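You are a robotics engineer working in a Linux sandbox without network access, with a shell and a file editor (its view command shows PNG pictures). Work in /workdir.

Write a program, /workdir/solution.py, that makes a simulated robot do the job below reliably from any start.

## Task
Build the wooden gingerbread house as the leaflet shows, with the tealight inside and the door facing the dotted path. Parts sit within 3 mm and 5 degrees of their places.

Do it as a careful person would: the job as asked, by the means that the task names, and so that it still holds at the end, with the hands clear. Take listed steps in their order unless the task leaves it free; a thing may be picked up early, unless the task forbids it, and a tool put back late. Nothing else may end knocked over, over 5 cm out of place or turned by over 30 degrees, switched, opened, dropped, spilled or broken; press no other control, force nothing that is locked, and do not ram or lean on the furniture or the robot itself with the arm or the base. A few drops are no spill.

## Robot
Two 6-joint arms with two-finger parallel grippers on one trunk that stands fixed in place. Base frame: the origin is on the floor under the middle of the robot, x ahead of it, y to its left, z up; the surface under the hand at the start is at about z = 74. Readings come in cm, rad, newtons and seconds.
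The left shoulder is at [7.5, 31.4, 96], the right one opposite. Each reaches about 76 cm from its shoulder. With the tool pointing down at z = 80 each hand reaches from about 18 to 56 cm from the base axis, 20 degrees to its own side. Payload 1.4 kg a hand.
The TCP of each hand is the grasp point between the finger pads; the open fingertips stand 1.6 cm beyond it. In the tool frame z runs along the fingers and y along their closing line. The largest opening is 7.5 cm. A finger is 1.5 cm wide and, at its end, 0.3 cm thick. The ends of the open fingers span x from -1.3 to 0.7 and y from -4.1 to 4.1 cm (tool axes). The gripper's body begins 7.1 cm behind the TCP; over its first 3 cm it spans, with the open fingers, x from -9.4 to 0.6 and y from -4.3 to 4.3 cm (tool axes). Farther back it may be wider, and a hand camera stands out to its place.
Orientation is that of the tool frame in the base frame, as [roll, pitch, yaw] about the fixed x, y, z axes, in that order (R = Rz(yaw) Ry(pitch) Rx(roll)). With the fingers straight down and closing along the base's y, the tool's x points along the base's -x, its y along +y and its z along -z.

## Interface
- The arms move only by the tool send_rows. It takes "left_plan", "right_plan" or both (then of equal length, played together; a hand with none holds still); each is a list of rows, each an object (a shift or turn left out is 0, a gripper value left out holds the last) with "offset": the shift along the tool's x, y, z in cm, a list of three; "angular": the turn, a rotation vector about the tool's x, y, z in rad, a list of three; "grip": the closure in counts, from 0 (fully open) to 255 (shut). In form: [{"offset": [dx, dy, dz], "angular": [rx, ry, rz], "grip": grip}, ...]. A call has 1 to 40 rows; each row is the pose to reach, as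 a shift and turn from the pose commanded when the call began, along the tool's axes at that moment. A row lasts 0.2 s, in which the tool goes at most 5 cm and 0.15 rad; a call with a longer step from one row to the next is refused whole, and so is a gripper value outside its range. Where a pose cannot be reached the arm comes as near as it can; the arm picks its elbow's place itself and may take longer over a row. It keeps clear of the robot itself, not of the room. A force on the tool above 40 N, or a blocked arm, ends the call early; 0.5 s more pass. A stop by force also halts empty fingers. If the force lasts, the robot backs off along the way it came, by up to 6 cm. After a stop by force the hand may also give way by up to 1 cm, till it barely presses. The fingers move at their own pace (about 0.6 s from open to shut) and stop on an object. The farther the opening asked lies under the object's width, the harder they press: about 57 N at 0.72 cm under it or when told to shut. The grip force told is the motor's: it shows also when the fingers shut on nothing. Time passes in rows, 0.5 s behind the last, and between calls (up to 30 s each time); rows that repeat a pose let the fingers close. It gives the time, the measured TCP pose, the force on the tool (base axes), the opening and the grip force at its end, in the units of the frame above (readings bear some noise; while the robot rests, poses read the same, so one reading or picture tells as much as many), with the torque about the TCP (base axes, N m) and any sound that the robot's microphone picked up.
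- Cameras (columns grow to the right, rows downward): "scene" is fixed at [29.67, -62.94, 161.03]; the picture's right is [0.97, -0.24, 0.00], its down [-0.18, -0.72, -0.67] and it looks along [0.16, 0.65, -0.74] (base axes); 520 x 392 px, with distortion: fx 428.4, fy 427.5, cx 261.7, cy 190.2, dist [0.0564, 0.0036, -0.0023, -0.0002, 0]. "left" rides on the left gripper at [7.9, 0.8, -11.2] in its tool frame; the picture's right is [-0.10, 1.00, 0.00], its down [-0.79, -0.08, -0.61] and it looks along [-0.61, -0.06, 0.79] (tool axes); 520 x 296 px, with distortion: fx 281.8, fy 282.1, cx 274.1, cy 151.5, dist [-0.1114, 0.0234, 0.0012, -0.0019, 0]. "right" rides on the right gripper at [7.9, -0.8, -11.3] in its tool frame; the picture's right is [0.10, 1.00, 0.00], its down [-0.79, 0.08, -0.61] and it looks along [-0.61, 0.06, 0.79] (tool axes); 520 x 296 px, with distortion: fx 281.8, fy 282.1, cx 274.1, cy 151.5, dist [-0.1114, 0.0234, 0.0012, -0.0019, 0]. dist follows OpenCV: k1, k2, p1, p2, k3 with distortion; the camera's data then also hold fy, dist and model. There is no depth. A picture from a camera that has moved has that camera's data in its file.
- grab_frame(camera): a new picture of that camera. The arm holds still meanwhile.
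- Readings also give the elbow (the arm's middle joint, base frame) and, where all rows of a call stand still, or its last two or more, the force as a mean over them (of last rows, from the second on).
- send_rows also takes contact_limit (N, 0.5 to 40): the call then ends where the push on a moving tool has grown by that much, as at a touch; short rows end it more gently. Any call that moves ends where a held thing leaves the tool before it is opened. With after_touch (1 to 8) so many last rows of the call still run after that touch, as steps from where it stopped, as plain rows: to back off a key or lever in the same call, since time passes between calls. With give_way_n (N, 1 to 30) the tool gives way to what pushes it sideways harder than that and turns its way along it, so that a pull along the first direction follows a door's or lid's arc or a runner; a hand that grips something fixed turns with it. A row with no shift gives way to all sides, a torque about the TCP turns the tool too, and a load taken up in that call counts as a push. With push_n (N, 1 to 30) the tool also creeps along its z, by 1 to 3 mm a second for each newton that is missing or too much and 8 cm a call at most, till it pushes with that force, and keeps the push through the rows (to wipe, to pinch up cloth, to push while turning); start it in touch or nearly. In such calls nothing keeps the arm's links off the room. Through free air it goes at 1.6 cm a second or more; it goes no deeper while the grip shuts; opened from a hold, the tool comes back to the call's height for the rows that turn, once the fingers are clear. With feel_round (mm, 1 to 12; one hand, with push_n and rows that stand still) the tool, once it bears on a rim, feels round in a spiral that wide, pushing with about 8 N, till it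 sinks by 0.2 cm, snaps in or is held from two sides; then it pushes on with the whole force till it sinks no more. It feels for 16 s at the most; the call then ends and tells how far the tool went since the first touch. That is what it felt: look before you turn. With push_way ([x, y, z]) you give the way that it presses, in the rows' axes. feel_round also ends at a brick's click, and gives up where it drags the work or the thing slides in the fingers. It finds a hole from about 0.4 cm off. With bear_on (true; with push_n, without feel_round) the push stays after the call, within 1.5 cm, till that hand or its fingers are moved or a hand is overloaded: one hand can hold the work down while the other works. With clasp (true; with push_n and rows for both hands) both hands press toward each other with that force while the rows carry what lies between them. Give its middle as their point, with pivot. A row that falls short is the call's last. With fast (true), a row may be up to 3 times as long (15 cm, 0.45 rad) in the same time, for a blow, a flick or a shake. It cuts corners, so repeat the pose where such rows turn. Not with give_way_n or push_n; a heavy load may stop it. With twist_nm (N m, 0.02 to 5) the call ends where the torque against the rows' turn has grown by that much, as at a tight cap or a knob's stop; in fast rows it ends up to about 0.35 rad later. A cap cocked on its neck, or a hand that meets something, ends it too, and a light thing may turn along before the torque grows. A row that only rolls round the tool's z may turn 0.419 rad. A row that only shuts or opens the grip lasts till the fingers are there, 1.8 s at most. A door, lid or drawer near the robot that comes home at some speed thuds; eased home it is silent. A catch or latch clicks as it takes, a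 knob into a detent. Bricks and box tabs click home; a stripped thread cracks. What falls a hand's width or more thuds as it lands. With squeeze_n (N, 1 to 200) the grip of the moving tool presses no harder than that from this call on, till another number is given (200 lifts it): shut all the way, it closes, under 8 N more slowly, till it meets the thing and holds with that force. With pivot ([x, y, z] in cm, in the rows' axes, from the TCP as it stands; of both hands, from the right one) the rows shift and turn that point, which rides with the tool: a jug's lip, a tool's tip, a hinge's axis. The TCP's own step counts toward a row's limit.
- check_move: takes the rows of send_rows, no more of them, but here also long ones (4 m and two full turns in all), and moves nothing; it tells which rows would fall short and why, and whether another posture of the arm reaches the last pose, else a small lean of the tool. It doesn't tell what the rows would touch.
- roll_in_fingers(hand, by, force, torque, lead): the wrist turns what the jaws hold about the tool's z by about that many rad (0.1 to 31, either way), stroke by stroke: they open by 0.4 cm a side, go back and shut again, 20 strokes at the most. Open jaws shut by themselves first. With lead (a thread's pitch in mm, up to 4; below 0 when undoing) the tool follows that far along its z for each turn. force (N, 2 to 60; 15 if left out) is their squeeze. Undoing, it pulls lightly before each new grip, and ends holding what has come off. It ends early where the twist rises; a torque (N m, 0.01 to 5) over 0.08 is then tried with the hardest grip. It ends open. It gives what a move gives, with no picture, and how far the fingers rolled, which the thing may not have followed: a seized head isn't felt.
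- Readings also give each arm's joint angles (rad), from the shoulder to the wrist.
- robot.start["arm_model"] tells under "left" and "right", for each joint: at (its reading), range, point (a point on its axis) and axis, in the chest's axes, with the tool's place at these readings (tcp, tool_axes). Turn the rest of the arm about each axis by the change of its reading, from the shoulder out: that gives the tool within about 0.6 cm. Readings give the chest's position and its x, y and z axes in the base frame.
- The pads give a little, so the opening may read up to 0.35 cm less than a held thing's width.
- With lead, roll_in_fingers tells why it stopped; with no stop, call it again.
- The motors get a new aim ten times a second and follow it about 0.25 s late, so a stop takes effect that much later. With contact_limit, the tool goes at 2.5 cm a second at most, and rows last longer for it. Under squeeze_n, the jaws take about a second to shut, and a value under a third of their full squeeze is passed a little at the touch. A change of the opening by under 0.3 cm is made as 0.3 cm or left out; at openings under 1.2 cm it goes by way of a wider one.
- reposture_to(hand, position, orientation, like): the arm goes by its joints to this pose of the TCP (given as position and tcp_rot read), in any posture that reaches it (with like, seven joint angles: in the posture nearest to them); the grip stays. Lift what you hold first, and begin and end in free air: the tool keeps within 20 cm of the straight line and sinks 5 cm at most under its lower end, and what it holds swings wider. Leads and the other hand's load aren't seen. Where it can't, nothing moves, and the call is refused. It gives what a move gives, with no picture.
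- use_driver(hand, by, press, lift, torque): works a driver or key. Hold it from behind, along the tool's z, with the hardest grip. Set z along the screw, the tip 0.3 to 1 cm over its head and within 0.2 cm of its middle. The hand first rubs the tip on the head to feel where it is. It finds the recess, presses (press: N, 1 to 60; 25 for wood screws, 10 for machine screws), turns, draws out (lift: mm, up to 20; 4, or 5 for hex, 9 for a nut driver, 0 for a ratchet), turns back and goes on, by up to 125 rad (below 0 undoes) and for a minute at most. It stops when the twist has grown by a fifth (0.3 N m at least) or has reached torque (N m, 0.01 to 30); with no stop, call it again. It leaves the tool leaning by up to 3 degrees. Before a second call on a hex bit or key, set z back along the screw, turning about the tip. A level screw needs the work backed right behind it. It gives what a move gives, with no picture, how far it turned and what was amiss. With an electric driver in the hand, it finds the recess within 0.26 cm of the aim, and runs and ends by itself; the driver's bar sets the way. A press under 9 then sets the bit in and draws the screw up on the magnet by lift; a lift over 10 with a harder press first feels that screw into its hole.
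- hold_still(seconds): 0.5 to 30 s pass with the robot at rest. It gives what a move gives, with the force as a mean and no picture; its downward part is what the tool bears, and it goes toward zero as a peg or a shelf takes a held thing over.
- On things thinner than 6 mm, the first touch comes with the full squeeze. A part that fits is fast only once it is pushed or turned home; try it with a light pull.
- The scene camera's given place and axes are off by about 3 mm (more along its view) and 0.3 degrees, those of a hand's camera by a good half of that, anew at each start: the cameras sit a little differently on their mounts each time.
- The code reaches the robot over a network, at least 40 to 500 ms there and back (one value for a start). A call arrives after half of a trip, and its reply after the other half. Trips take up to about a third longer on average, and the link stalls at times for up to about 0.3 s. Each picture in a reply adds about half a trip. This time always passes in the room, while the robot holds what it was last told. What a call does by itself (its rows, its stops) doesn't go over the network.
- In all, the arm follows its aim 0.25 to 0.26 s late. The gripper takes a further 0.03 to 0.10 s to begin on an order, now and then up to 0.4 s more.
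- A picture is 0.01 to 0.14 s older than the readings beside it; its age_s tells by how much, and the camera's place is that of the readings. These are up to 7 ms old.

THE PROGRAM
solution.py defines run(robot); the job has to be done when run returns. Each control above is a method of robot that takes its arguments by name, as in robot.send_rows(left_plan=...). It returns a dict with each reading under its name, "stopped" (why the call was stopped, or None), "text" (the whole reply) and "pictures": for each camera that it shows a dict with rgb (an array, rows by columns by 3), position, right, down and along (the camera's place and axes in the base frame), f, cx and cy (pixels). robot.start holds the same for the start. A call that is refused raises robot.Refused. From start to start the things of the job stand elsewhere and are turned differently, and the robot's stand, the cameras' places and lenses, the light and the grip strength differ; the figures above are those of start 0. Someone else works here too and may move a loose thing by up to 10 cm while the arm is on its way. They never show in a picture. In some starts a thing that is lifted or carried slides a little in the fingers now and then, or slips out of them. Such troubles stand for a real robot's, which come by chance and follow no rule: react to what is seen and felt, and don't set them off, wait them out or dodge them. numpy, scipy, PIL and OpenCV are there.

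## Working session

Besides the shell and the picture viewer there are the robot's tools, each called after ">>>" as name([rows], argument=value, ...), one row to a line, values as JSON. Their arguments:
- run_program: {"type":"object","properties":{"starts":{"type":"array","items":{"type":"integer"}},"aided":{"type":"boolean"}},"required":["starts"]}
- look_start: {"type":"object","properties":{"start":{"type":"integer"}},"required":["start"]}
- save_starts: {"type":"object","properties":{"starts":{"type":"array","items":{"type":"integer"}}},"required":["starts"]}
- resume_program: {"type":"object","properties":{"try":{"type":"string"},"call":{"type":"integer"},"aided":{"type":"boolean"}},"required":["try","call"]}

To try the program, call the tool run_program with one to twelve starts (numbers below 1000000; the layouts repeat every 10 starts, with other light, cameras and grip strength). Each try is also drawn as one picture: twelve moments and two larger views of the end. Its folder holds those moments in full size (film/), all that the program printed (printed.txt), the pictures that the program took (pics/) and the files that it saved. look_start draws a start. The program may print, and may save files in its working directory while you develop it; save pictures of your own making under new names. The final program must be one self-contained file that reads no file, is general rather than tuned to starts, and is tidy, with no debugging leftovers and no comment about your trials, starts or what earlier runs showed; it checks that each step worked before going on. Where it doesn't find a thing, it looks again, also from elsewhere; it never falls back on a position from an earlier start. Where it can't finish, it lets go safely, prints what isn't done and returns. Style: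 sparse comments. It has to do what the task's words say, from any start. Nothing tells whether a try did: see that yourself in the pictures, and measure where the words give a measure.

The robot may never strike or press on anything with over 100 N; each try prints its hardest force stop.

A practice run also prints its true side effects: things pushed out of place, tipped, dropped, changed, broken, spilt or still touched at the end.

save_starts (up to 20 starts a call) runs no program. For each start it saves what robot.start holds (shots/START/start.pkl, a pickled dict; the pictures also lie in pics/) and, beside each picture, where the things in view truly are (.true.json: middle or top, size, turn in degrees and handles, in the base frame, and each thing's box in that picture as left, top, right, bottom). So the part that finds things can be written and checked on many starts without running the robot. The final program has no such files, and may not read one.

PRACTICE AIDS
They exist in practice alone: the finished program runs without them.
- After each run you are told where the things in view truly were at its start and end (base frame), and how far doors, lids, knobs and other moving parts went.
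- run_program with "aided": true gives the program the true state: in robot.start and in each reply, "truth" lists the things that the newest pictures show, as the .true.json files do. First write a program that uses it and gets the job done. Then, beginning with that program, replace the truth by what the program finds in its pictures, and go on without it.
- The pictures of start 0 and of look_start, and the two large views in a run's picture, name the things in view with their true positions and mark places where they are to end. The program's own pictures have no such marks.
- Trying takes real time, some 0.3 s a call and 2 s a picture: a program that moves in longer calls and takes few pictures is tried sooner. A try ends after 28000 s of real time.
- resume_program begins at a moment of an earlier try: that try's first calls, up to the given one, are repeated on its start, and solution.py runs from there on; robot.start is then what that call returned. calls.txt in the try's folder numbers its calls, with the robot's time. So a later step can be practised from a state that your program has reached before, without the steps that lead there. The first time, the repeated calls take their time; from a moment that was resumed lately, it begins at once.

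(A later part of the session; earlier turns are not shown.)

```bash
cd /workdir && cat src/a_geom.py src/b_render.py src/c_models.py
```

```text
import contextlib
import functools
import itertools

import cv2
import numpy as np
from scipy.sparse.csgraph import dijkstra
from scipy.spatial import ConvexHull
from scipy.spatial.transform import Rotation

# Lengths are in cm; a pose is a 4 x 4 matrix.
DEG = np.pi / 180
EX, EY, EZ = np.eye(3)
norm = np.linalg.norm
chance = np.random.default_rng(0)


def unit(v):
    return np.asarray(v, float) / norm(v)


def skew(v):
    return np.array([[0, -v[2], v[1]], [v[2], 0, -v[0]], [-v[1], v[0], 0]])


def turn(vector):
    return cv2.Rodrigues(np.asarray(vector, float))[0]


def turn_of(R):
    return Rotation.from_matrix(R[:3, :3]).as_rotvec()


def pose(R=np.eye(3), p=(0, 0, 0)):
    T = np.eye(4)
    T[:3, :3], T[:3, 3] = R, p
    return T


def shift(x=0, y=0, z=0):
    return pose(p=(x, y, z))


def spin(axis, degrees):
    return pose(turn(np.multiply(axis, degrees * DEG)))


def inv(T):
    return pose(T[:3, :3].T, -T[:3, :3].T @ T[:3, 3])


def apply(T, points):
    return np.asarray(points) @ T[:3, :3].T + T[:3, 3]


def gap(A, B):
    """Shift and turn, in base axes, that lead from pose B to pose A."""
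    return np.r_[A[:3, 3] - B[:3, 3], turn_of(A[:3, :3] @ B[:3, :3].T)]


def offset(A, B):
    """Shift and turn of pose B from pose A, in the axes of A."""
    T = inv(A) @ B
    return np.r_[T[:3, 3], turn_of(T)]


def sizes(six):
    return np.multiply(six, [1, 1, 1, DEG, DEG, DEG])


def within(goal, T, tolerance, share=1.):
    return (abs(offset(goal, T)) < share * sizes(tolerance)).all()


def nudged(T, step):
    return pose(turn(step[3:]) @ T[:3, :3], T[:3, 3] + step[:3])


def heading(T):
    return np.arctan2(T[1, 0], T[0, 0]) / DEG


def lean(T):
    return np.arccos(np.clip(T[2, 2], -1, 1)) / DEG


# ---------------------------------------------------------------- drawing known shapes

class Block:
    """The convex hull of some points."""

    def __init__(self, points, colour, paint=(), hole=None):
        hull = ConvexHull(np.array(points, float))
        planes = hull.equations[np.unique(hull.equations.round(4), axis=0, return_index=True)[1]]
        self.corners, self.normals, self.offsets = hull.points[hull.vertices], planes[:, :3], -planes[:, 3]
        self.colour, self.paint, self.hole = colour, paint, hole

    def cast(self, origin, R, rays):
        room = self.offsets - self.normals @ origin
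        front = room < 0
        if not front.any():
            return np.zeros(0, int), np.zeros(0), np.zeros((0, 3))
        near = (self.normals @ R / room[:, None]).astype(np.float32)
        entry = near[front] @ rays
        first = entry.min(0)
        hit = np.flatnonzero(first > np.maximum((near[~front] @ rays).max(0), 1e-4))
        return hit, 1 / first[hit], self.normals[front][entry[:, hit].argmin(0)]

    def distance(self, points):
        return (points @ self.normals.T - self.offsets).max(-1)


class Turned:
    """A cone, cylinder or ball about an upright axis: radius squared = a + b z + c z z."""

    def __init__(self, z0, z1, r0, r1, colour, paint=(), hole=None, at=(0, 0), belly=None):
        heights = [z0, (z0 + z1) / 2, z1]
        radii = np.array([r0, belly or (r0 + r1) / 2, r1])
        self.square, self.span = np.polyfit(heights, radii ** 2, 2), (z0, z1)
        self.centre, r = np.array([*at, 0.]), radii.max()
        self.corners = self.centre + list(itertools.product((-r, r), (-r, r), self.span))
        self.colour, self.paint, self.hole = colour, paint, hole

    def cast(self, origin, R, rays):
        (c, b, a), (z0, z1) = self.square, self.span
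        (x, y, z), (dx, dy, dz) = origin - self.centre, R @ rays
        A = dx * dx + dy * dy - c * dz * dz
        B = x * dx + y * dy - (c * z + b / 2) * dz
        with np.errstate(all='ignore'):
            side = (-B - np.sqrt(B * B - A * (x * x + y * y - a - b * z - c * z * z))) / A
            height = z + side * dz
            side[~((height >= z0) & (height <= z1) & (side > 0))] = np.inf
            end = z1 if z > z1 else z0
            cap = (end - z) / dz
            inside = (x + cap * dx) ** 2 + (y + cap * dy) ** 2 <= a + b * end + c * end * end
            cap[~(inside & (cap > 0) & (not z0 < z < z1))] = np.inf
        hit = np.flatnonzero(np.minimum(side, cap) < np.inf)
        depth, flat = np.minimum(side, cap)[hit], (cap < side)[hit]
        normal = np.c_[x + depth * dx[hit], y + depth * dy[hit], -b / 2 - c * (z + depth * dz[hit])]
        normal[flat] = EZ if z > z1 else -EZ
        return hit, depth, normal / (norm(normal, axis=1)[:, None] + 1e-9)

    def distance(self, points):
        x, y, z = np.moveaxis(points - self.centre, -1, 0)
        level = np.clip(z, *self.span)
        radial = np.hypot(x, y) - np.sqrt(np.maximum(np.polyval(self.square, level), 0))
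        return np.maximum(radial, np.maximum(z - self.span[1], self.span[0] - z))


def box(x, y, z, colour, **more):
    return Block(list(itertools.product(x, y, z)), colour, **more)


def ball(z, r, colour, **more):
    return Turned(z - r, z + r, 0, 0, colour, belly=r, **more)


class Lens:
    FINE = 2
    known = {}

    def __init__(self, picture):
        self.size = picture['rgb'].shape[:2]
        self.K = np.array([[picture['f'], 0, picture['cx']], [0, picture['fy'], picture['cy']], [0, 0, 1]])
        self.dist = np.array(picture['dist'], float)
        # Scattered sample points keep straight edges from snapping to the pixel grid.
        grid = np.mgrid[:self.size[0] * self.FINE, :self.size[1] * self.FINE][::-1]
        spots = (grid + .5 + np.random.default_rng(0).uniform(-.5, .5, grid.shape)) / self.FINE - .5
        self.grid = self.rays(spots.reshape(2, -1).T).T.reshape(3, *grid.shape[1:]).astype(np.float32)

    @classmethod
    def of(cls, picture):
        key = (picture['f'], picture['cx'], picture['cy'], *picture['dist'])
        if key not in cls.known:
            cls.known[key] = cls(picture)
        return cls.known[key]

    def rays(self, pixels):
        flat = cv2.undistortPoints(np.reshape(pixels, (-1, 1, 2)).astype(float), self.K, self.dist)[:, 0]
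        return np.c_[flat, np.ones(len(flat))]

    def pixels(self, points):
        depth = np.maximum(points[..., 2], .05)
        x, y = np.clip(points[..., 0] / depth, -1.6, 1.6), np.clip(points[..., 1] / depth, -1.2, 1.2)
        k1, k2, p1, p2 = self.dist[:4]
        r = x * x + y * y
        gain = 1 + k1 * r + k2 * r * r
        u = x * gain + 2 * p1 * x * y + p2 * (r + 2 * x * x)
        v = y * gain + 2 * p2 * x * y + p1 * (r + 2 * y * y)
        return np.stack([self.K[0, 0] * u + self.K[0, 2], self.K[1, 1] * v + self.K[1, 2]], -1)

    def window(self, points, margin):
        """Rows and columns of the fine grid that hold these points."""
        spots = (self.pixels(points) + .5) * self.FINE
        limit = np.array(self.size[::-1]) * self.FINE
        (x0, y0), (x1, y1) = np.clip([spots.min(0) - margin, spots.max(0) + margin], 0, limit).astype(int)
        return (y0, y1, x0, x1) if points[:, 2].max() > .5 else (0, 0, 0, 0)


def draw(lens, camera, bodies, window=None):
    """Colour, depth and body number on the lens's fine grid; bodies are (solids, pose)."""
    shape = lens.grid.shape[1:]
    colour, depth = np.empty((*shape, 3), np.float32), np.full(shape, 1e3, np.float32)
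    colour[:] = CLOTH
    owner = np.full(shape, -1, np.int16)
    top, bottom, left, right = window or (0, shape[0], 0, shape[1])
    for number, (solids, T) in enumerate(bodies):
        eye = inv(T) @ camera
        origin, R = eye[:3, 3], eye[:3, :3]
        for solid in solids:
            y0, y1, x0, x1 = lens.window((solid.corners - origin) @ R, 6)
            y0, y1, x0, x1 = max(y0, top), min(y1, bottom), max(x0, left), min(x1, right)
            if y1 <= y0 or x1 <= x0:
                continue
            rays = lens.grid[:, y0:y1, x0:x1].reshape(3, -1)
            hit, far, normal = solid.cast(origin, R, rays)
            at = (y0 + hit // (x1 - x0)) * shape[1] + x0 + hit % (x1 - x0)
            seen = far < depth.ravel()[at]
            hit, far, at, shade = hit[seen], far[seen], at[seen], .76 + .24 * (normal @ T[2, :3])[seen]
            tint = np.tile(np.float32(solid.colour), (len(hit), 1))
            if solid.paint or solid.hole:
                way = R @ rays[:, hit]
                spot = (origin[:, None] + way * far).astype(np.float32)
                for covers, dye in solid.paint:
                    tint[covers(*spot)] = dye
                if solid.hole:
                    inside, dye = solid.hole
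                    back = np.where(way[2] < 0, solid.corners[:, 2].min(), solid.corners[:, 2].max())
                    mouth = inside(*spot[:2])
                    tint[mouth] = dye
                    keep = ~(mouth & inside(*(spot + way * (back - spot[2]) / way[2])[:2]))
                    far, at, shade, tint = far[keep], at[keep], shade[keep], tint[keep]
            colour.reshape(-1, 3)[at], depth.ravel()[at], owner.ravel()[at] = tint * shade[:, None], far, number
    return colour, depth, owner


# ---------------------------------------------------------------- the kit and the hand
# Each shape stands on z = 0. The house's origin lies under the ring, with y toward its back.

CLOTH, SNOW, ICING, DARK = (84, 102, 105), (190, 178, 160), (200, 190, 172), (52, 50, 48)
RED, GREEN, YELLOW, BROWN, WOOD = (130, 25, 24), (35, 68, 41), (200, 153, 48), (126, 74, 38), (155, 118, 70)
FLOOR, HALF_WIDTH, HALF_LENGTH, APEX, SLOPE = 1.6, 4.5, 5., 10.6, 40
FIR_PEGS, LAMP_PEG = [(7.11, -9.91), (-7.11, -9.91)], (-3, -11)
SIDES = (1, -1)


def stroke(x, z, a, b, r):
    (ax, az), (dx, dz) = a, np.subtract(b, a)
    t = np.clip(((x - ax) * dx + (z - az) * dz) / (dx * dx + dz * dz), 0, 1)
    return np.hypot(x - ax - t * dx, z - az - t * dz) < r


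def disc(height, r, dye):
    return lambda x, y, z: np.hypot(x, z - height) < r, dye


def bands(heights, half, dye):
    return lambda x, y, z: (abs(z[:, None] - heights) < half).any(1), dye


def windows(cx, cz, hx, hz, frame):
    def panes(x, y, z):
        u, v = abs(abs(x) - cx), abs(z - cz)
        return (np.minimum(u, v) > .075) & (u < hx - frame) & (v < hz - frame)

    return [(lambda x, y, z: (abs(abs(x) - cx) < hx) & (abs(z - cz) < hz), ICING), (panes, YELLOW)]


def beads(first, count, r, dye):
    return lambda x, y, z: np.hypot(abs(abs(x[:, None]) - first - 1.61 * np.arange(count)).min(1), z - .745) < r, dye


def plate(outline, **more):
    return Block([(x, y, z) for x, z in outline for y in (-.3, .3)], BROWN, **more)


def post(sx, sy):
    def stripes(x, y, z):
        end, side = sy * y > 5.93, sx * x > 5.42
        u = np.where(end, -sy * (x - sx * 4.765), sx * (y - sy * 5.265))
        return (end | side) & (abs(u) < .6) & (abs(z - 4.365) < 2.715) & ((z - .626 * u - .34) % 1.104 < .52)

    def upright(x, y, **more):
        return box(np.multiply(x, sx), np.multiply(y, sy), (FLOOR, 7.6), SNOW, **more)

    return [upright((4.1, 5.43), (4.6, 5.94), paint=[(stripes, RED)]), upright((3.6, 4.1), (5.4, 5.93)),
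            upright((4.9, 5.42), (4.1, 4.6)), upright((3.6, 4.1), (4.1, 4.6))]


def base_shape():
    def dots(cx, cy):
        return lambda x, y, z: np.hypot(x - cx, abs(y - cy) - 1.6) < .63

    slab = [(sx * (7.5 + r * np.cos(a)), sy * (7.75 + r * np.sin(a)) - 2.75, z)
            for sx in SIDES for sy in SIDES for a in np.linspace(0, np.pi / 2, 5)
            for r, z in ((2.28, 0), (2.52, .25), (2.52, FLOOR - .16), (2.36, FLOOR))]
    return [Block(slab, SNOW, [(dots(.4, -8.4), RED), (dots(-.4, -10), GREEN)]),
            Turned(FLOOR, 2.15, 2.34, 2.34, RED, hole=(lambda x, y: np.hypot(x, y) < 2, (92, 18, 17))),
            *(Turned(*span, .4, r, (175, 135, 80), at=at) for at in (*FIR_PEGS, LAMP_PEG)
              for span, r in (((FLOOR, 2.81), .4), ((2.81, 2.96), .25))),
            *(solid for sx in SIDES for sy in SIDES for solid in post(sx, sy))]


def gable_shape(paint):
    def tab(half, length):
        return [(side * u, 0, v) for side in SIDES
                for u, v in ((half, -.2), (half, length - .3), (.58 * half, length))]

    icing = (lambda x, y, z: stroke(abs(x), z, (0, 9.68), (3.22, 7), .14), ICING)
    tabs = [apply(shift(z=APEX), tab(.29, 1.7))]
    tabs += [apply(shift(z=APEX) @ spin(EY, side * SLOPE) @ shift(side * 2.88), tab(.475, 1.1)) for side in SIDES]
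    return [plate([(-4.05, 0), (4.05, 0), (4.05, 7.2), (0, APEX), (-4.05, 7.2)], paint=[icing] + paint),
            *(plate(points[:, ::2]) for points in tabs)]


def snowflake(x, y, z):
    spot = z - 7 + 1j * x
    spot = abs(spot) * np.exp(1j * abs((np.angle(spot) + np.pi / 6) % (np.pi / 3) - np.pi / 6))
    return stroke(spot.real, spot.imag, (0, 0), (.97, 0), .07) | stroke(spot.real, spot.imag, (.55, 0), (.8, .25), .07)


def arch(r, dye):
    return lambda x, y, z: (np.hypot(x, np.maximum(z - 3.35, 0)) < r) & (z > .3), dye


def scallops(x, y, z):
    u = np.where(x > 1.4, x - 1.71, x + .1)
    return (z > .59) & ((u > -.05) & (abs(np.hypot(u, y % 1.725 - .8625) - .8625) < .1) | (x > 3.33))


DOOR = [disc(7, .82, ICING), disc(7, .56, YELLOW), arch(1.45, ICING), arch(1.15, RED),
        disc(3.27, .74, (60, 60, 35)), disc(3.27, .35, RED)]
KNOB, FLAME = (50, 110, 55), (205, 140, 50)
SHAPES = {
    'base': base_shape(),
    'holder': [box((-11.2, 11.2), (-4.2, 4.2), (0, .8), (70, 50, 25)),
               *(box((-11.2, 11.2), y, (0, 2.2), WOOD) for y in ((-4.22, -2.85), (-1.97, 1.97), (2.85, 4.22)))],
    'tealight': [Turned(0, 1.7, 1.87, 1.88, (180, 160, 118)), Turned(1.7, 2.22, .31, .4, FLAME),
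                 Turned(2.22, 3.6, .4, .03, FLAME, belly=.25)],
    'side wall': [plate([(side * x, z) for side in SIDES for x, z in ((4.35, 0), (4.54, .25), (4.54, 6.2))],
                        paint=windows(1.77, 3.26, 1.11, 1.39, .26) + [beads(0, 3, .27, ICING), beads(.8, 2, .2, RED)])],
    'window gable': gable_shape(windows(0, 3.37, 1.71, 1.52, .24) + [(snowflake, ICING)]),
    'door gable': gable_shape(DOOR) + [box((-1.57, 1.57), (-.6, .6), (5.05, 5.33), ICING)],
    'roof panel': [box((-4.1, 4.1), (-6.9, 6.9), (0, .6), BROWN, paint=[(scallops, ICING)],
                       hole=(lambda x, y: (abs(x + 1.7) < .565) & (abs(abs(y) - 5) < .35), (40, 26, 18))),
                   Turned(.6, 1.6, .94, .91, KNOB), Turned(1.6, 2.4, .91, 0, KNOB, belly=.78)],
    'ridge bar': [box((-1.2, 1.2), (-6.6, 6.6), (0, 1.05), SNOW,
                      hole=(lambda x, y: np.hypot(x, abs(y) - 5) < .45, (90, 78, 55))),
                  Turned(1.05, 2.35, .48, .48, SNOW), Turned(2.35, 2.5, .48, .36, SNOW),
                  *(Turned(1.05, 1.33, .36, 0, RED, at=(0, y), belly=.29) for y in (-3.4, -2.1, 2.1, 3.4))],
    'chimney': [Turned(0, 2.58, 1.09, 1.09, RED, paint=[bands((.63, 1.33, 2.03), .1, (185, 150, 135))]),
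                Turned(2.58, 2.95, 1.27, 1.29, SNOW), Turned(2.95, 3.3, 1.29, .48, SNOW, belly=1.04)],
    'fir': [Turned(0, 1.73, 1.12, 1.05, (50, 32, 20)), Turned(1.73, 3.21, 1.6, .77, GREEN),
            Turned(3.21, 4.65, 1.3, .52, GREEN), Turned(4.65, 6.2, .9, .03, GREEN)],
    'lamp post': [Turned(0, 1.6, 1.07, 1.07, (105, 20, 24)), Turned(1.6, 2.05, 1.11, .61, SNOW),
                  Turned(2.05, 5, .61, .61, SNOW, paint=[bands((2.5, 3.3, 4.1), .135, RED)]),
                  ball(5.33, .87, YELLOW)],
}


def finger_shape(side):
    sections = [(1.6, -.65, .55, 0, .29, .29), (-1.03, -2.87, .53, .06, .77, .6), (-4.6, -6.15, .56, .55, 2.23, 1.5)]
    rings = [[(back, side * inner, z), (front, side * inner, z), (front, side * outer, z), (back, side * heel, z)]
             for z, back, front, inner, outer, heel in sections]
    return [Block(rings[0] + rings[1], DARK), Block(rings[1] + rings[2], DARK)]


WIDEST = 7.5
FINGERS = [finger_shape(side) for side in SIDES]
WRIST = [box((-9.4, .7), (-4.3, 4.3), (-10, -6), DARK), Turned(-20, -10, 2.9, 2.9, DARK, at=(-4.4, 0)),
         box((-2, 10), (-2.3, 2.3), (-14, -9.8), DARK)]
KNUCKLES = [[box((-9.4, .6), (0, side * 2.3), (-7.1, -4.6), DARK)] for side in SIDES]
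SHELF = Block(list(itertools.product((-15, 16.5), (-43, 43), (84, 91.5))), DARK)


def hand_balls(width, lens):
    """Centres and radii of balls that fill the hand, in the tool's axes."""
    balls = [(x, y, -8.5, 1.6) for x in np.linspace(-8, -.8, 4) for y in np.linspace(-2.9, 2.9, 4)]
    balls += [(-4.4, 0, -12, 3.1), (-4.4, 0, -16.6, 3.6), (1.5, 0, -12.5, 1.2), (4.5, 0, -12.5, 1.2)]
    balls += [(*apply(lens, (0, 0, -1.2)), 1.9)]
    for side in SIDES:
        balls += [(x, side * (width / 2 + 1.15), -5.8, 1.3) for x in np.linspace(-8.2, -.6, 5)]
        for z in (1.44, 1.05, .55, -.1, -.8, -1.6, -2.4, -3.2, -4):
            back, inner, outer = (np.interp(z, (-4.6, -1.03, 1.6), column)
                                  for column in ((-6.15, -2.87, -.65), (.55, .06, 0), (2.23, .77, .29)))
            r = (outer - inner) / 2
            count = int((.55 - back - 2 * r) / max(1.8 * r, .5)) + 2
            balls += [(x, side * (width / 2 + inner + r), z, r) for x in np.linspace(back + r, .55 - r, count)]
    return np.array(balls)
```

```bash
cd /workdir && cat src/d_fit.py src/e_kin.py src/f_arm.py
```

```text
# ---------------------------------------------------------------- fitting shapes to pictures

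OPPONENT = np.float32([[.5, 1.1, .6], [.5, -1.1, .6], [.5, 0, -1.2]]) / np.float32(SNOW)[:, None]
PROFILE = np.arange(-3, 3.1, .5)
# An edge as drawn, or with a shadow on one of its sides.
SHADOWS = np.float32([1 + 0 * PROFILE, .75 + .25 * np.tanh(PROFILE), .75 - .25 * np.tanh(PROFILE)])


class Frame:
    """A pose that may be known only roughly."""

    def __init__(self, T, spread=None):
        self.T = T
        self.loosen(spread)

    def loosen(self, spread, prior=None):
        """Spread is in the frame's own axes: six sizes in cm and degrees, a covariance, or none."""
        if np.ndim(spread) == 1:
            spread = np.diag(sizes(spread) ** 2)
        self.prior = self.T if prior is None else prior
        self.cover, self.stiff = spread, None if spread is None else np.linalg.inv(spread)

    def step(self, by):
        self.T = self.T @ nudged(np.eye(4), by)

    def moved(self):
        return offset(self.prior, self.T)


def placed(chain):
    T = np.eye(4)
    for frame in chain:
        T = T @ frame.T
    return T


class Body:
    """Solids at the end of a chain of frames; one that isn't tracked only hides others."""

    def __init__(self, solids, *chain, tracked=True, margin=0):
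        self.solids, self.chain, self.tracked, self.margin = solids, chain, tracked, margin
        self.edges = self.matched = 0

    @property
    def T(self):
        return placed(self.chain)

    @property
    def share(self):
        return self.matched / max(self.edges, 1)

    def corners(self):
        return apply(self.T, np.vstack([solid.corners for solid in self.solids]))


class View:
    def __init__(self, picture, *chain):
        self.picture, self.lens, self.chain = picture, Lens.of(picture), chain
        self.rgb = picture['rgb'].astype(np.float32)
        self.tones = self.rgb @ OPPONENT

    @property
    def T(self):
        return placed(self.chain)

    def pixels(self, points):
        return self.lens.pixels(apply(inv(self.T), points))


def sampled(image, spots):
    spots = spots.astype(np.float32)
    return cv2.remap(image, spots[..., 0], spots[..., 1], cv2.INTER_LINEAR, borderMode=cv2.BORDER_REPLICATE)


class Edges:
    """The colour edges that the tracked bodies should show in a view, each with its profile."""

    def __init__(self, view, bodies, most=350):
        self.view, self.bodies, fine, camera = view, bodies, Lens.FINE, view.T
        corners = np.vstack([body.corners() for body in bodies if body.tracked])
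        window = y0, y1, x0, x1 = view.lens.window(apply(inv(camera), corners), 16)
        self.owner = np.zeros(0, int)
        if min(y1 - y0, x1 - x0) < 24:
            return
        drawn = draw(view.lens, camera, [(body.solids, body.T) for body in bodies], window)
        colour, depth, owner = (layer[y0:y1, x0:x1] for layer in drawn)
        tones = cv2.transform(colour, OPPONENT.T)
        soft = cv2.GaussianBlur(tones, (0, 0), .9 * fine)

        size = np.ones((1, 3), np.float32)
        steps = [cv2.transform(cv2.absdiff(tones[:-1, :-1], other), size) > .42
                 for other in (tones[1:, :-1], tones[:-1, 1:])]
        row, col = np.nonzero((steps[0] | steps[1])[7:-7, 7:-7])
        row, col = row + 7, col + 7
        down = steps[0][row, col]
        nearer = depth[row + down, col + ~down] < depth[row, col]
        front = row + (down & nearer), col + (~down & nearer)
        tracked = np.array([body.tracked for body in bodies] + [False])
        cells = (row // 4 * 1000 + col // 4) * len(tracked) + owner[front]
        keep = np.random.default_rng(0).permutation(np.unique(cells, return_index=True)[1])
        keep = keep[tracked[owner[front][keep]]]
        keep = np.concatenate([keep[owner[front][keep] == n][:most] for n in range(len(bodies))])
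        if not len(keep):
            return
        spot = np.c_[col + ~down / 2, row + down / 2][keep]
        far, owner = depth[front][keep], owner[front][keep]

        around = spot[:, None] + np.array(list(itertools.product((-2, 0, 2), repeat=2)))
        gx, gy = (sampled(soft, around + e) - sampled(soft, around - e) for e in np.eye(2))
        a, b = (gx * gx - gy * gy).sum((1, 2)), 2 * (gx * gy).sum((1, 2))
        angle = np.arctan2(b, a) / 2
        normal = np.c_[np.cos(angle), np.sin(angle)]
        profiles = sampled(soft, spot[:, None] + fine * PROFILE[:, None] * normal[:, None])[:, None] * SHADOWS[..., None]
        level = profiles[..., 0].mean(2)
        profiles -= profiles.mean(2, keepdims=True)
        strength = norm(profiles, axis=(2, 3)) + 1e-3
        good = (np.hypot(a, b) > .7 * (gx * gx + gy * gy).sum((1, 2))) & (strength[:, 0] > .3)
        if not good.any():
            return
        self.owner, self.normal, self.strength = owner[good], normal[good], strength[good, 0]
        self.profiles, self.contrast = (profiles / strength[..., None, None])[good], (strength / level)[good]
        self.spot = (spot[good] + (x0, y0) + .5) / fine - .5
        self.local = apply(camera, view.lens.rays(self.spot) * far[good, None])
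        for n in np.unique(self.owner):
            self.local[self.owner == n] = apply(inv(bodies[n].T), self.local[self.owner == n])

    def points(self):
        poses = np.array([body.T for body in self.bodies])[self.owner]
        return np.einsum('nij,nj->ni', poses[:, :3, :3], self.local) + poses[:, :3, 3]

    def match(self, reach):
        """Looks along each edge's normal, up to reach pixels, for its profile."""
        here = self.view.pixels(self.points())
        moves = np.arange(-reach, reach + .1, .5)
        line = np.arange(PROFILE[0] - reach, PROFILE[-1] + reach + .1, .5)
        strip = sampled(self.view.tones, here[:, None] + line[:, None] * self.normal[:, None])
        pieces = np.lib.stride_tricks.sliding_window_view(strip, len(PROFILE), axis=1)
        sums = pieces.sum(3)
        overlap = np.einsum('nmcp,nkpc->nkm', pieces, self.profiles, optimize=True)
        power = np.einsum('nmcp,nmcp->nm', pieces, pieces) - (sums ** 2).sum(2) / len(PROFILE)
        wanted = np.maximum(self.contrast[..., None] * np.clip(sums[:, None, :, 0] / len(PROFILE), .2, 1), .15)
        alike = overlap / np.sqrt(np.maximum(power, 0)[:, None] + (.15 * wanted) ** 2)
        score = alike * np.clip(2 * overlap / wanted, 0, 1) - .15 * (moves / reach) ** 2 - [[0], [.1], [.1]]
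        index, shadow = np.arange(len(here)), score.max(2).argmax(1)
        alike, score = alike[index, shadow], score[index, shadow]
        best = np.clip(score.argmax(1), 1, len(moves) - 2)
        before, peak, after = (alike[index, best + k] for k in (-1, 0, 1))
        move = moves[best] + .25 * np.clip((after - before) / np.maximum(2 * peak - before - after, 1e-4), -2, 2)
        self.goal = here + move[:, None] * self.normal
        inside = ((self.goal > 2) & (self.goal < np.array(self.view.lens.size[::-1]) - 3)).all(1)
        self.weight = np.clip((score[index, best] - .55) / .3, 0, 1) * np.minimum(self.strength, 1.2) * inside

    def misses(self):
        return ((self.view.pixels(self.points()) - self.goal) * self.normal).sum(1)

    def slopes(self, frames, way=None):
        """How each edge moves in the picture as each frame shifts and turns in its own axes."""
        points, way = self.points(), self.normal if way is None else way
        here = self.view.pixels(points)
        pull = np.stack([((self.view.pixels(points + .01 * e) - here) * way).sum(1) / .01 for e in np.eye(3)], 1)
        J = np.zeros((len(points), len(frames), 6))
        chains = [(self.view.chain, -1, slice(None))]
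        chains += [(self.bodies[n].chain, 1, self.owner == n) for n in np.unique(self.owner)]
        for chain, sign, mine in chains:
            for k, frame in enumerate(chain):
                if frame in frames:
                    T = placed(chain[:k + 1])
                    both = np.c_[pull[mine] @ T[:3, :3], np.cross(points[mine] - T[:3, 3], pull[mine]) @ T[:3, :3]]
                    J[mine, frames.index(frame)] += sign * both
        return J.reshape(len(points), -1)

    def likeness(self, frame, steps, width):
        """Counts, for each of many steps of a frame, the edges that would meet their like in the picture."""
        motion = np.stack([self.slopes([frame], way) for way in np.eye(2)], 1)
        some = np.random.default_rng(0).permutation(np.flatnonzero(motion.any((1, 2))))[:200]
        if not len(some):
            return 0
        spots = self.spot[some] + (steps @ motion[some].reshape(-1, 6).T).reshape(len(steps), -1, 2)
        tones, across = cv2.GaussianBlur(self.view.tones, (0, 0), width / 2), width * self.normal[some]
        seen = sampled(tones, spots + across) - sampled(tones, spots - across)
        wanted = self.profiles[some, 0, -3] - self.profiles[some, 0, 2]
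        wanted /= norm(wanted, axis=1)[:, None] + .1
        return (np.clip((seen * wanted).sum(2) / np.sqrt((seen * seen).sum(2) + .03), 0, 1) ** 2).sum(1)


def edge_sets(views, bodies):
    sets = [Edges(view, bodies) for view in views if any(body.tracked for body in bodies)]
    return [edges for edges in sets if len(edges.owner)]


def hunt(views, bodies, frame, count=2500):
    """Tries many poses of a frame that is too loose for a fit, and keeps the likeliest."""
    sets, rng, steps = edge_sets(views, bodies), np.random.default_rng(0), np.zeros((1, 6))
    scatter = np.linalg.cholesky(np.linalg.inv(frame.stiff)).T
    for size, width in ((1.3, 3.5), (.45, 2.5), (.2, 2), (.08, 1.5)):
        tries = steps[rng.integers(len(steps), size=count)] + size * rng.normal(size=(count, 6)) @ scatter
        steps = np.vstack([steps, tries])
        score = sum(edges.likeness(frame, steps, width) for edges in sets) - .3 * (steps @ frame.stiff * steps).sum(1)
        steps = steps[np.argsort(-score)[:30]]
    frame.step(steps[0])


def fit(views, bodies, rounds=((8, 5), (4, 2.5), (2,))):
    """Moves the loose frames till the bodies' edges lie on those of the pictures."""
    frames = list(dict.fromkeys(f for item in views + bodies for f in item.chain if f.stiff is not None))
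    sets = []
    for reaches in rounds:
        sets = edge_sets(views, bodies)
        for reach in reaches:
            for edges in sets:
                edges.match(reach)
            for scale in (.5 * reach, .25 * reach, .2 * reach):
                settle(frames, sets, scale)
    for n, body in enumerate(bodies):
        body.edges = sum((edges.owner == n).sum() for edges in sets)
        body.matched = sum(((edges.owner == n) & (edges.weight > .1) & (abs(edges.misses()) < 1)).sum()
                           for edges in sets)
    return sets


def settle(frames, sets, scale):
    H, g = np.zeros((6 * len(frames),) * 2), np.zeros(6 * len(frames))
    for k, frame in enumerate(frames):
        mine = slice(6 * k, 6 * k + 6)
        H[mine, mine], g[mine] = frame.stiff, frame.stiff @ frame.moved()
    for edges in sets:
        miss, J = edges.misses(), edges.slopes(frames)
        # Neighbouring edge points err together, so each counts for little.
        weight = edges.weight / (1 + (miss / scale) ** 2) / (1 + scale) ** 2
        H += J.T @ (J * weight[:, None])
        g += J.T @ (miss * weight)
    cover = np.linalg.inv(H)
    for k, (frame, step) in enumerate(zip(frames, (-cover @ g).reshape(-1, 6))):
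        frame.step(step)
        frame.cover = cover[6 * k:6 * k + 6, 6 * k:6 * k + 6]


# ---------------------------------------------------------------- the arms' geometry

JOINTS = [0, 1, 3, 4, 5, 6]
SQUARE = np.array([0, 0, 1, 1, 1, 0]) * np.pi / 2
DOWN = np.diag([-1., 1, -1])


def about(axis, angle):
    K, angle = skew(axis), np.asarray(angle)[..., None, None]
    return np.eye(3) + np.sin(angle) * K + (1 - np.cos(angle)) * (K @ K)


def aimed(yaw=0, pitch=0, roll=0, twist=0):
    """A hand that points down, then leans ahead by pitch and to its left by roll."""
    return spin(EZ, yaw) @ spin(EY, -pitch) @ spin(EX, roll) @ spin(EZ, twist) @ pose(DOWN)


class Linkage:
    """Both ways between joint angles and tool poses, for whole arrays of them."""

    def __init__(self, start, side):
        model = start['arm_model'][side]
        T = pose(np.transpose(start['chest axes']), start['chest position'])
        points, axes = [], []
        for k, angle in zip(JOINTS, SQUARE):
            point, axis = np.array(model['point'][k]), unit(model['axis'][k])
            points.append(apply(T, point))
            axes.append(T[:3, :3] @ axis)
            R = turn(axis * (angle - model['at'][k]))
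            T = T @ pose(R, point - R @ point)
        flat = np.array([1, 0, 1])
        self.range = np.array(model['range'])[JOINTS]
        self.sign = np.sign([axes[0][2], axes[4][0], axes[5][2]])
        self.foot = points[0]
        wrist = np.array([points[5][0], points[3][1], points[4][2]])
        self.links = np.diff([*points[:4], wrist], axis=0) * flat
        self.hand = DOWN @ (apply(T, model['tcp']) - wrist) * flat

    def frames(self, q):
        """The places of foot, shoulder, elbow, wrist and hand joint, and the links' turns."""
        q = np.moveaxis(np.asarray(q) - SQUARE, -1, 0)
        swing = about(EZ, self.sign[0] * q[0])
        turns = [swing] + [swing @ about(EY, angle) for angle in np.cumsum(q[1:4], axis=0)]
        steps = [R @ link for R, link in zip(turns, self.links)]
        places = self.foot + np.cumsum([0 * steps[0]] + steps, axis=0)
        turns.append(turns[-1] @ about(EX, self.sign[1] * q[4]))
        turns.append(turns[-1] @ about(EZ, self.sign[2] * q[5]) @ DOWN)
        return places, turns

    def tool(self, q):
        places, turns = self.frames(q)
        T = np.zeros(turns[-1].shape[:-2] + (4, 4))
        T[..., :3, :3], T[..., :3, 3], T[..., 3, 3] = turns[-1], places[-1] + turns[-1] @ self.hand, 1
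        return T

    def joints(self, T):
        """Elbow up; not a number where the pose is too far."""
        R = T[..., :3, :3]
        wrist = T[..., :3, 3] - R @ self.hand - self.foot
        swing = np.arctan2(wrist[..., 1], wrist[..., 0])
        M = about(EZ, -swing) @ R @ DOWN
        pitch = np.arctan2(M[..., 0, 2], M[..., 2, 2])
        roll, twist = -np.arcsin(np.clip(M[..., 1, 2], -1, 1)), np.arctan2(M[..., 1, 0], M[..., 1, 1])
        first, upper, fore, last = self.links[:, 2] + 1j * self.links[:, 0]
        span = wrist[..., 2] + 1j * np.hypot(wrist[..., 0], wrist[..., 1]) - first - last * np.exp(1j * pitch)
        with np.errstate(invalid='ignore'):
            bend = np.arccos((abs(span) ** 2 - abs(upper) ** 2 - abs(fore) ** 2) / (2 * abs(upper * fore)))
            elbow = bend - np.angle(fore / upper)
            shoulder = np.angle(span / (upper + fore * np.exp(1j * elbow)))
        q = [self.sign[0] * swing, shoulder, elbow, pitch - shoulder - elbow, self.sign[1] * roll, self.sign[2] * twist]
        return np.stack(q, -1) + SQUARE

    def slopes(self, q):
        T = self.tool(q)
        return np.transpose([gap(moved, T) / 1e-4 for moved in self.tool(q + 1e-4 * np.eye(6))])


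# ---------------------------------------------------------------- moving one arm

class Trouble(Exception):
    """A step did not work."""


def eased(count):
    t = np.arange(1, count + 1) / count
    return (t * t * (3 - 2 * t) + t) / 2


def camera_pose(picture):
    R = np.transpose([picture['right'], picture['down'], picture['along']])
    return pose(Rotation.from_matrix(R).as_matrix(), picture['position'])


class Arm:
    """Moves by joint readings, leads the joints' friction, and learns where the hand truly is."""

    FRICTION = np.array([.008, .025, .014, .014, .013, .013])
    SCATTER = np.array([.0014, .0025, .004, .004, .0027, .0025])
    STIFFNESS = np.array([80, 80, 90, 30, 15, 15])
    # Errors of the readings: six joint zeros, a shift of the arm, the first joint's play, a passing error at the hand.
    LASTING = np.r_[np.full(6, .035), np.full(3, 1.), .0012] ** 2
    PASSING = np.r_[np.full(3, .08), np.full(3, .004)] ** 2
    DRIFT = np.r_[np.full(6, .0003), np.full(3, .015), .0001, np.zeros(6)] ** 2

    def __init__(self, robot, side):
        self.robot, self.side, self.linkage = robot, side, Linkage(robot.start, side)
        self.outward = np.sign(self.linkage.foot[1])
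        self.drag, self.sag = self.FRICTION.copy(), np.array([0, 0, -.003, -.001, 0, 0])
        self.bias, self.doubt = np.r_[np.zeros(9), .0012, np.zeros(6)], np.diag(np.r_[self.LASTING, self.PASSING])
        self.q, self.slack, self.tool = None, 0, Frame(np.eye(4))
        self.held = self.way_out = None
        self.read(robot.start)
        self.mount = Frame(inv(self.reading) @ camera_pose(robot.start['pictures'][side]))
        self.links = {k: np.c_[np.linspace(first, 1, count)[:, None] * self.linkage.links[k], np.full(count, 4.5)]
                      for k, first, count in ((1, .6, 3), (2, .25, 5), (3, .25, 2))}
        self.links[3] = np.vstack([self.links[3], [(x, 0, self.linkage.links[3][2], 3.3) for x in (4, 8)]])
        cube = .8 * np.array(list(itertools.product(SIDES, repeat=3)))
        self.hulls = {k: [Block((link[:, None, :3] + link[:, None, 3:] * cube).reshape(-1, 3), DARK)]
                      for k, link in self.links.items()}
        usual = self.slopes(self.post(0, 33, 92, 0))[:3]
        gain = self.doubt @ usual.T @ np.linalg.inv(usual @ self.doubt @ usual.T + .8 ** 2 * np.eye(3))
        self.doubt -= gain @ usual @ self.doubt
        self.anchor()

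    def read(self, reply):
        q = np.array(reply[self.side + '_joint angles'])[JOINTS]
        self.reading = pose(Rotation.from_euler('xyz', reply[self.side + '_tcp_rot']).as_matrix(),
                            reply[self.side + '_position'])
        if self.q is not None:
            self.slack = np.clip(self.slack + (self.q[0] - q[0]) / self.play, -1, 1)
            kept = np.exp(-norm(q - self.q) / .3)
            fade = np.r_[np.ones(10), np.full(6, kept)]
            self.bias *= fade
            self.doubt *= np.outer(fade, fade)
            self.doubt[10:, 10:] += np.diag(self.PASSING * (1 - kept ** 2))
        self.q, self.width, self.reply = q, reply[self.side + '_width'], reply
        self.tool.T = self.T

    def anchor(self):
        """Sets the commanded pose, which a stop leaves unknown, to where the hand is."""
        self.aim = self.q
        T = self.linkage.tool(self.aim)
        angles = Rotation.from_matrix(T[:3, :3]).as_euler('xyz')
        with contextlib.suppress(self.robot.Refused):
            self.read(self.robot.reposture_to(hand=self.side, position=T[:3, 3].tolist(), orientation=angles.tolist(),
                                              like=list(self.reply[self.side + '_joint angles'])))

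    @property
    def T(self):
        return self.pose_at(self.q)

    @property
    def play(self):
        return max(self.bias[9], .0002)

    def zeros(self):
        return self.bias[:6] + np.r_[self.slack * self.play, np.zeros(5)]

    def pose_at(self, q):
        return shift(*self.bias[6:9]) @ self.linkage.tool(q + self.zeros()) @ nudged(np.eye(4), self.bias[10:])

    def joints_for(self, T):
        return self.linkage.joints(shift(*-self.bias[6:9]) @ T @ inv(nudged(np.eye(4), self.bias[10:]))) - self.zeros()

    def post(self, swing, reach, height, pitch, roll=0, twist=0):
        """Joint readings for a pose that is given about the shoulder, mirrored for the right arm."""
        spot = shift(*self.linkage.foot[:2]) @ spin(EZ, self.outward * swing) @ shift(reach, 0, height)
        return self.joints_for(spot @ aimed(0, pitch, self.outward * roll, self.outward * twist))

    def ease(self, q):
        """How far, in rad, the joints stay from their limits and the elbow from being straight."""
        low, high = self.linkage.range.T
        bend = np.interp(q[..., 2], (0, .5, 3), (-.25, 0, .625))
        room = np.minimum(np.minimum(q - low, high - q).min(-1) - .05, bend)
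        return np.where(np.isnan(room), -1, room)

    def slopes(self, q):
        """How the errors of the readings shift and turn the hand, in its own axes."""
        back = np.kron(np.eye(2), self.pose_at(q)[:3, :3].T)
        J = back @ self.linkage.slopes(q + self.zeros())
        return np.c_[J, back[:, :3], self.slack * J[:, 0], np.eye(6)]

    def expect(self):
        H = self.slopes(self.q)
        self.tool.T = self.T
        self.tool.loosen(H @ self.doubt @ H.T + np.diag(self.PASSING / 4))

    def learn(self):
        gain = self.doubt @ self.slopes(self.q).T @ self.tool.stiff
        self.bias += gain @ self.tool.moved()
        self.doubt -= gain @ (np.linalg.inv(self.tool.stiff) - self.tool.cover) @ gain.T
        self.doubt += np.diag(self.DRIFT)

    def balls(self, q, width, laden=True):
        """Centres and radii of balls that fill the hand, the links and what is held."""
        hand, T = hand_balls(width, self.mount.T), self.pose_at(q)
        if self.held and laden:
            points = apply(self.held.frame.T, filling(self.held.solids))
            hand = np.vstack([hand, np.c_[points, np.full(len(points), .05)]])
        places, turns = self.linkage.frames(q + self.zeros())
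        centres = [hand[:, :3] @ np.swapaxes(T[..., :3, :3], -1, -2) + T[..., None, :3, 3]]
        centres += [link[:, :3] @ np.swapaxes(turns[k], -1, -2) + places[k][..., None, :] + self.bias[6:9]
                    for k, link in self.links.items()]
        return np.concatenate(centres, -2), np.vstack([hand, *self.links.values()])[:, 3]

    def bodies(self, q=None):
        """The arm, to hide things in pictures and to be kept clear of."""
        q, tool = (self.q, self.tool) if q is None else (q, Frame(self.pose_at(q)))
        places, turns = self.linkage.frames(q + self.zeros())
        hidden = dict(tracked=False, margin=1.5)
        bodies = [Body(WRIST, tool, **hidden)]
        bodies += [Body(self.hulls[k], Frame(pose(turns[k], places[k] + self.bias[6:9])), **hidden) for k in self.links]
        for side, finger, knuckle in zip(SIDES, FINGERS, KNUCKLES):
            bodies.append(Body(finger + knuckle, tool, Frame(shift(y=side * self.width / 2)), **hidden))
        return bodies

    def find_mount(self, pictures):
        """Fits the camera's place on the hand to the outlines of the open fingers."""
        bodies = [Body(WRIST, Frame(np.eye(4)), tracked=False)]
        for side, finger, knuckle in zip(SIDES, FINGERS, KNUCKLES):
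            slider = Frame(shift(y=side * self.width / 2))
            bodies += [Body(finger, slider), Body(knuckle, slider, tracked=False)]
        self.mount.loosen((.17, .17, .3, .2, .2, .2), self.mount.prior)
        fit([View(picture, self.mount) for picture in pictures], bodies)
        self.mount.loosen(None, self.mount.prior)

    def send(self, aims, **row):
        path = [self.aim]
        for aim in aims:
            step = gap(*self.linkage.tool(np.array([aim, path[-1]])))
            path += list(np.linspace(path[-1], aim, int(max(norm(step[:3]) / 4.5, norm(step[3:]) / .14)) + 2)[1:])
        for first in range(1, len(path), 40):
            piece = np.array(path[first:first + 40])
            rows = [dict(offset=T[:3, 3].tolist(), angular=turn_of(T).tolist(), **row)
                    for T in inv(self.linkage.tool(self.aim)) @ self.linkage.tool(piece)]
            try:
                self.read(self.robot.send_rows(**{self.side + '_plan': rows}))
            except self.robot.Refused as refusal:
                raise Trouble(f'{self.side} arm: {refusal}') from refusal
            self.aim = piece[-1]
            if self.reply['stopped'] or any('out of reach' in key for key in self.reply):
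                why = self.reply['stopped'] or 'the move fell short'
                self.anchor()
                raise Trouble(f'{self.side} arm: {why}')
            if self.has_lost():
                raise Trouble(f'the {self.held.name} slipped out')

    def has_lost(self):
        return self.held and self.width < .4 * PINCH[self.held.name][1]

    def follow(self, path, free=True):
        """Leads each joint along the path by its friction, then lets it rest in the middle of that band."""
        path = np.vstack([self.q, path])
        steps = np.diff(path, axis=0)
        way = np.sign(steps) * (abs(steps).sum(0) > .001)
        path[1:, 0] += (abs(way[:, 0]) * self.slack + way[:, 0]) * self.play
        lead = self.sag + way * self.drag
        aims = path[1:] + lead
        self.send([path[0] + lead[0], *aims, aims[-1], aims[-1], path[-1] + self.sag])
        if free:
            short = np.clip(path[-1] - self.q, -.012, .012) * abs(way[-1])
            self.drag = np.clip(self.drag + .35 * short * way[-1], .4 * self.FRICTION, 1.7 * self.FRICTION)
            self.sag = np.clip(self.sag + .15 * short, -.6 * self.FRICTION, .6 * self.FRICTION)

    def travel(self, stops, pace=3.):
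        """Goes by its joints through these joint readings, at so many cm a row."""
        if all(abs(q - self.q).max() < .03 for q in stops):
            return
        path = [self.q]
        for q in stops:
            step = gap(self.pose_at(q), self.pose_at(path[-1]))
            count = int(max(norm(step[:3]), 30 * norm(step[3:])) / pace) + 5
            path += list(path[-1] + (q - path[-1]) * eased(count)[:, None])
        self.follow(path[1:])

    def slide(self, goal, pace=.6, free=True):
        """Goes in a straight line, as well as the joints allow."""
        T = self.T
        step = gap(goal, T)
        count = int(max(norm(step[:3]), 20 * norm(step[3:])) / pace) + 3
        path = self.joints_for(np.array([nudged(T, step * t) for t in eased(count)]))
        path = path[np.isfinite(path).all(1)]
        if not len(path):
            raise Trouble(f'{self.side} arm: too far')
        self.follow(np.clip(path, *(self.linkage.range + (.02, -.02)).T), free)

    def motion(self, point):
        """How each joint shifts and turns a point that rides with the hand."""
        J = self.linkage.slopes(self.q + self.zeros())
        J[:3] -= skew(point - self.T[:3, 3]) @ J[3:]
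        return J

    def dip(self, point, way):
        """The joint step that takes a point 1 cm along the way with the fewest joints, and its drift aside."""
        J = self.motion(point)[:3] * [abs(way[2]) < .95, 1, 0, 0, 0, 0]
        step = np.linalg.pinv(J) @ way
        step /= way @ J @ step
        return step, J @ step - way

    def turn_by(self, step, free=True):
        count = int(abs(step).max() / .008) + 4
        self.follow(np.linspace(self.q, self.q + step, count + 1)[1:], free)

    def press(self, point, force):
        """Loads each soft joint by its share of a force, in newtons, at a point of the hand; then eases off."""
        lead = force @ self.motion(point)[:3] / 100 / self.STIFFNESS
        lead[:2] += np.clip(lead[:2], -self.drag[:2], self.drag[:2])
        self.send([self.q + self.sag + min(row / 4, 1) * lead for row in range(1, 7)])
        self.send([self.q + self.sag])

    def nudge(self, riding, goal, tolerance, free=True):
        """Brings a pose that rides with the hand to the goal. Each joint that moves adds some scatter,
        so only those move that are worth it; tolerance is in the goal's axes, in cm and degrees."""
        scale = np.kron(np.eye(2), goal[:3, :3].T) / sizes(tolerance)[:, None]
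        J, wish = scale @ self.motion(riding[:3, 3]), scale @ gap(goal, riding)
        scatter = (self.SCATTER * norm(J, axis=0)) ** 2
        choices = []
        for moving in np.array(list(itertools.product((0, 1), repeat=6))):
            A = J * moving
            step = np.linalg.solve(A.T @ A + 60 * np.eye(6), A.T @ wish)
            choices.append((norm(wish - A @ step) ** 2 + 60 * step @ step + scatter @ moving, step))
        step = min(choices, key=lambda choice: choice[0])[1]
        if not step.any():
            return False
        if self.ease(self.q + step) < min(-.06, self.ease(self.q) - .01):
            raise Trouble(f'{self.side} arm: too far')
        self.turn_by(step, free)
        return True

    def reach(self, riding, goal, tolerance, free=True):
        """Brings a pose, given in the tool's axes, to the goal as well as the readings tell."""
        if (abs(offset(goal, self.T @ riding)) > sizes([.5, .5, .5, 4, 4, 4])).any():
            self.slide(goal @ inv(riding), free=free)
        for _ in range(3):
            if within(goal, self.T @ riding, tolerance, .6) or not self.nudge(self.T @ riding, goal, tolerance, free):
                break

    def withdraw(self):
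        way_out, self.way_out = self.way_out, None
        if way_out is not None:
            self.slide(way_out, pace=.5, free=False)

    def release(self):
        width, self.held, self.way_out = opening(self.held.name), None, self.T @ shift(z=-BACK_OFF)
        self.jaws(width)
        self.withdraw()

    def jaws(self, width):
        if abs(width - self.width) > .2:
            self.send([self.aim] * 3, grip=int(np.clip(round(255 * (1 - width / WIDEST)), 0, 255)))
```

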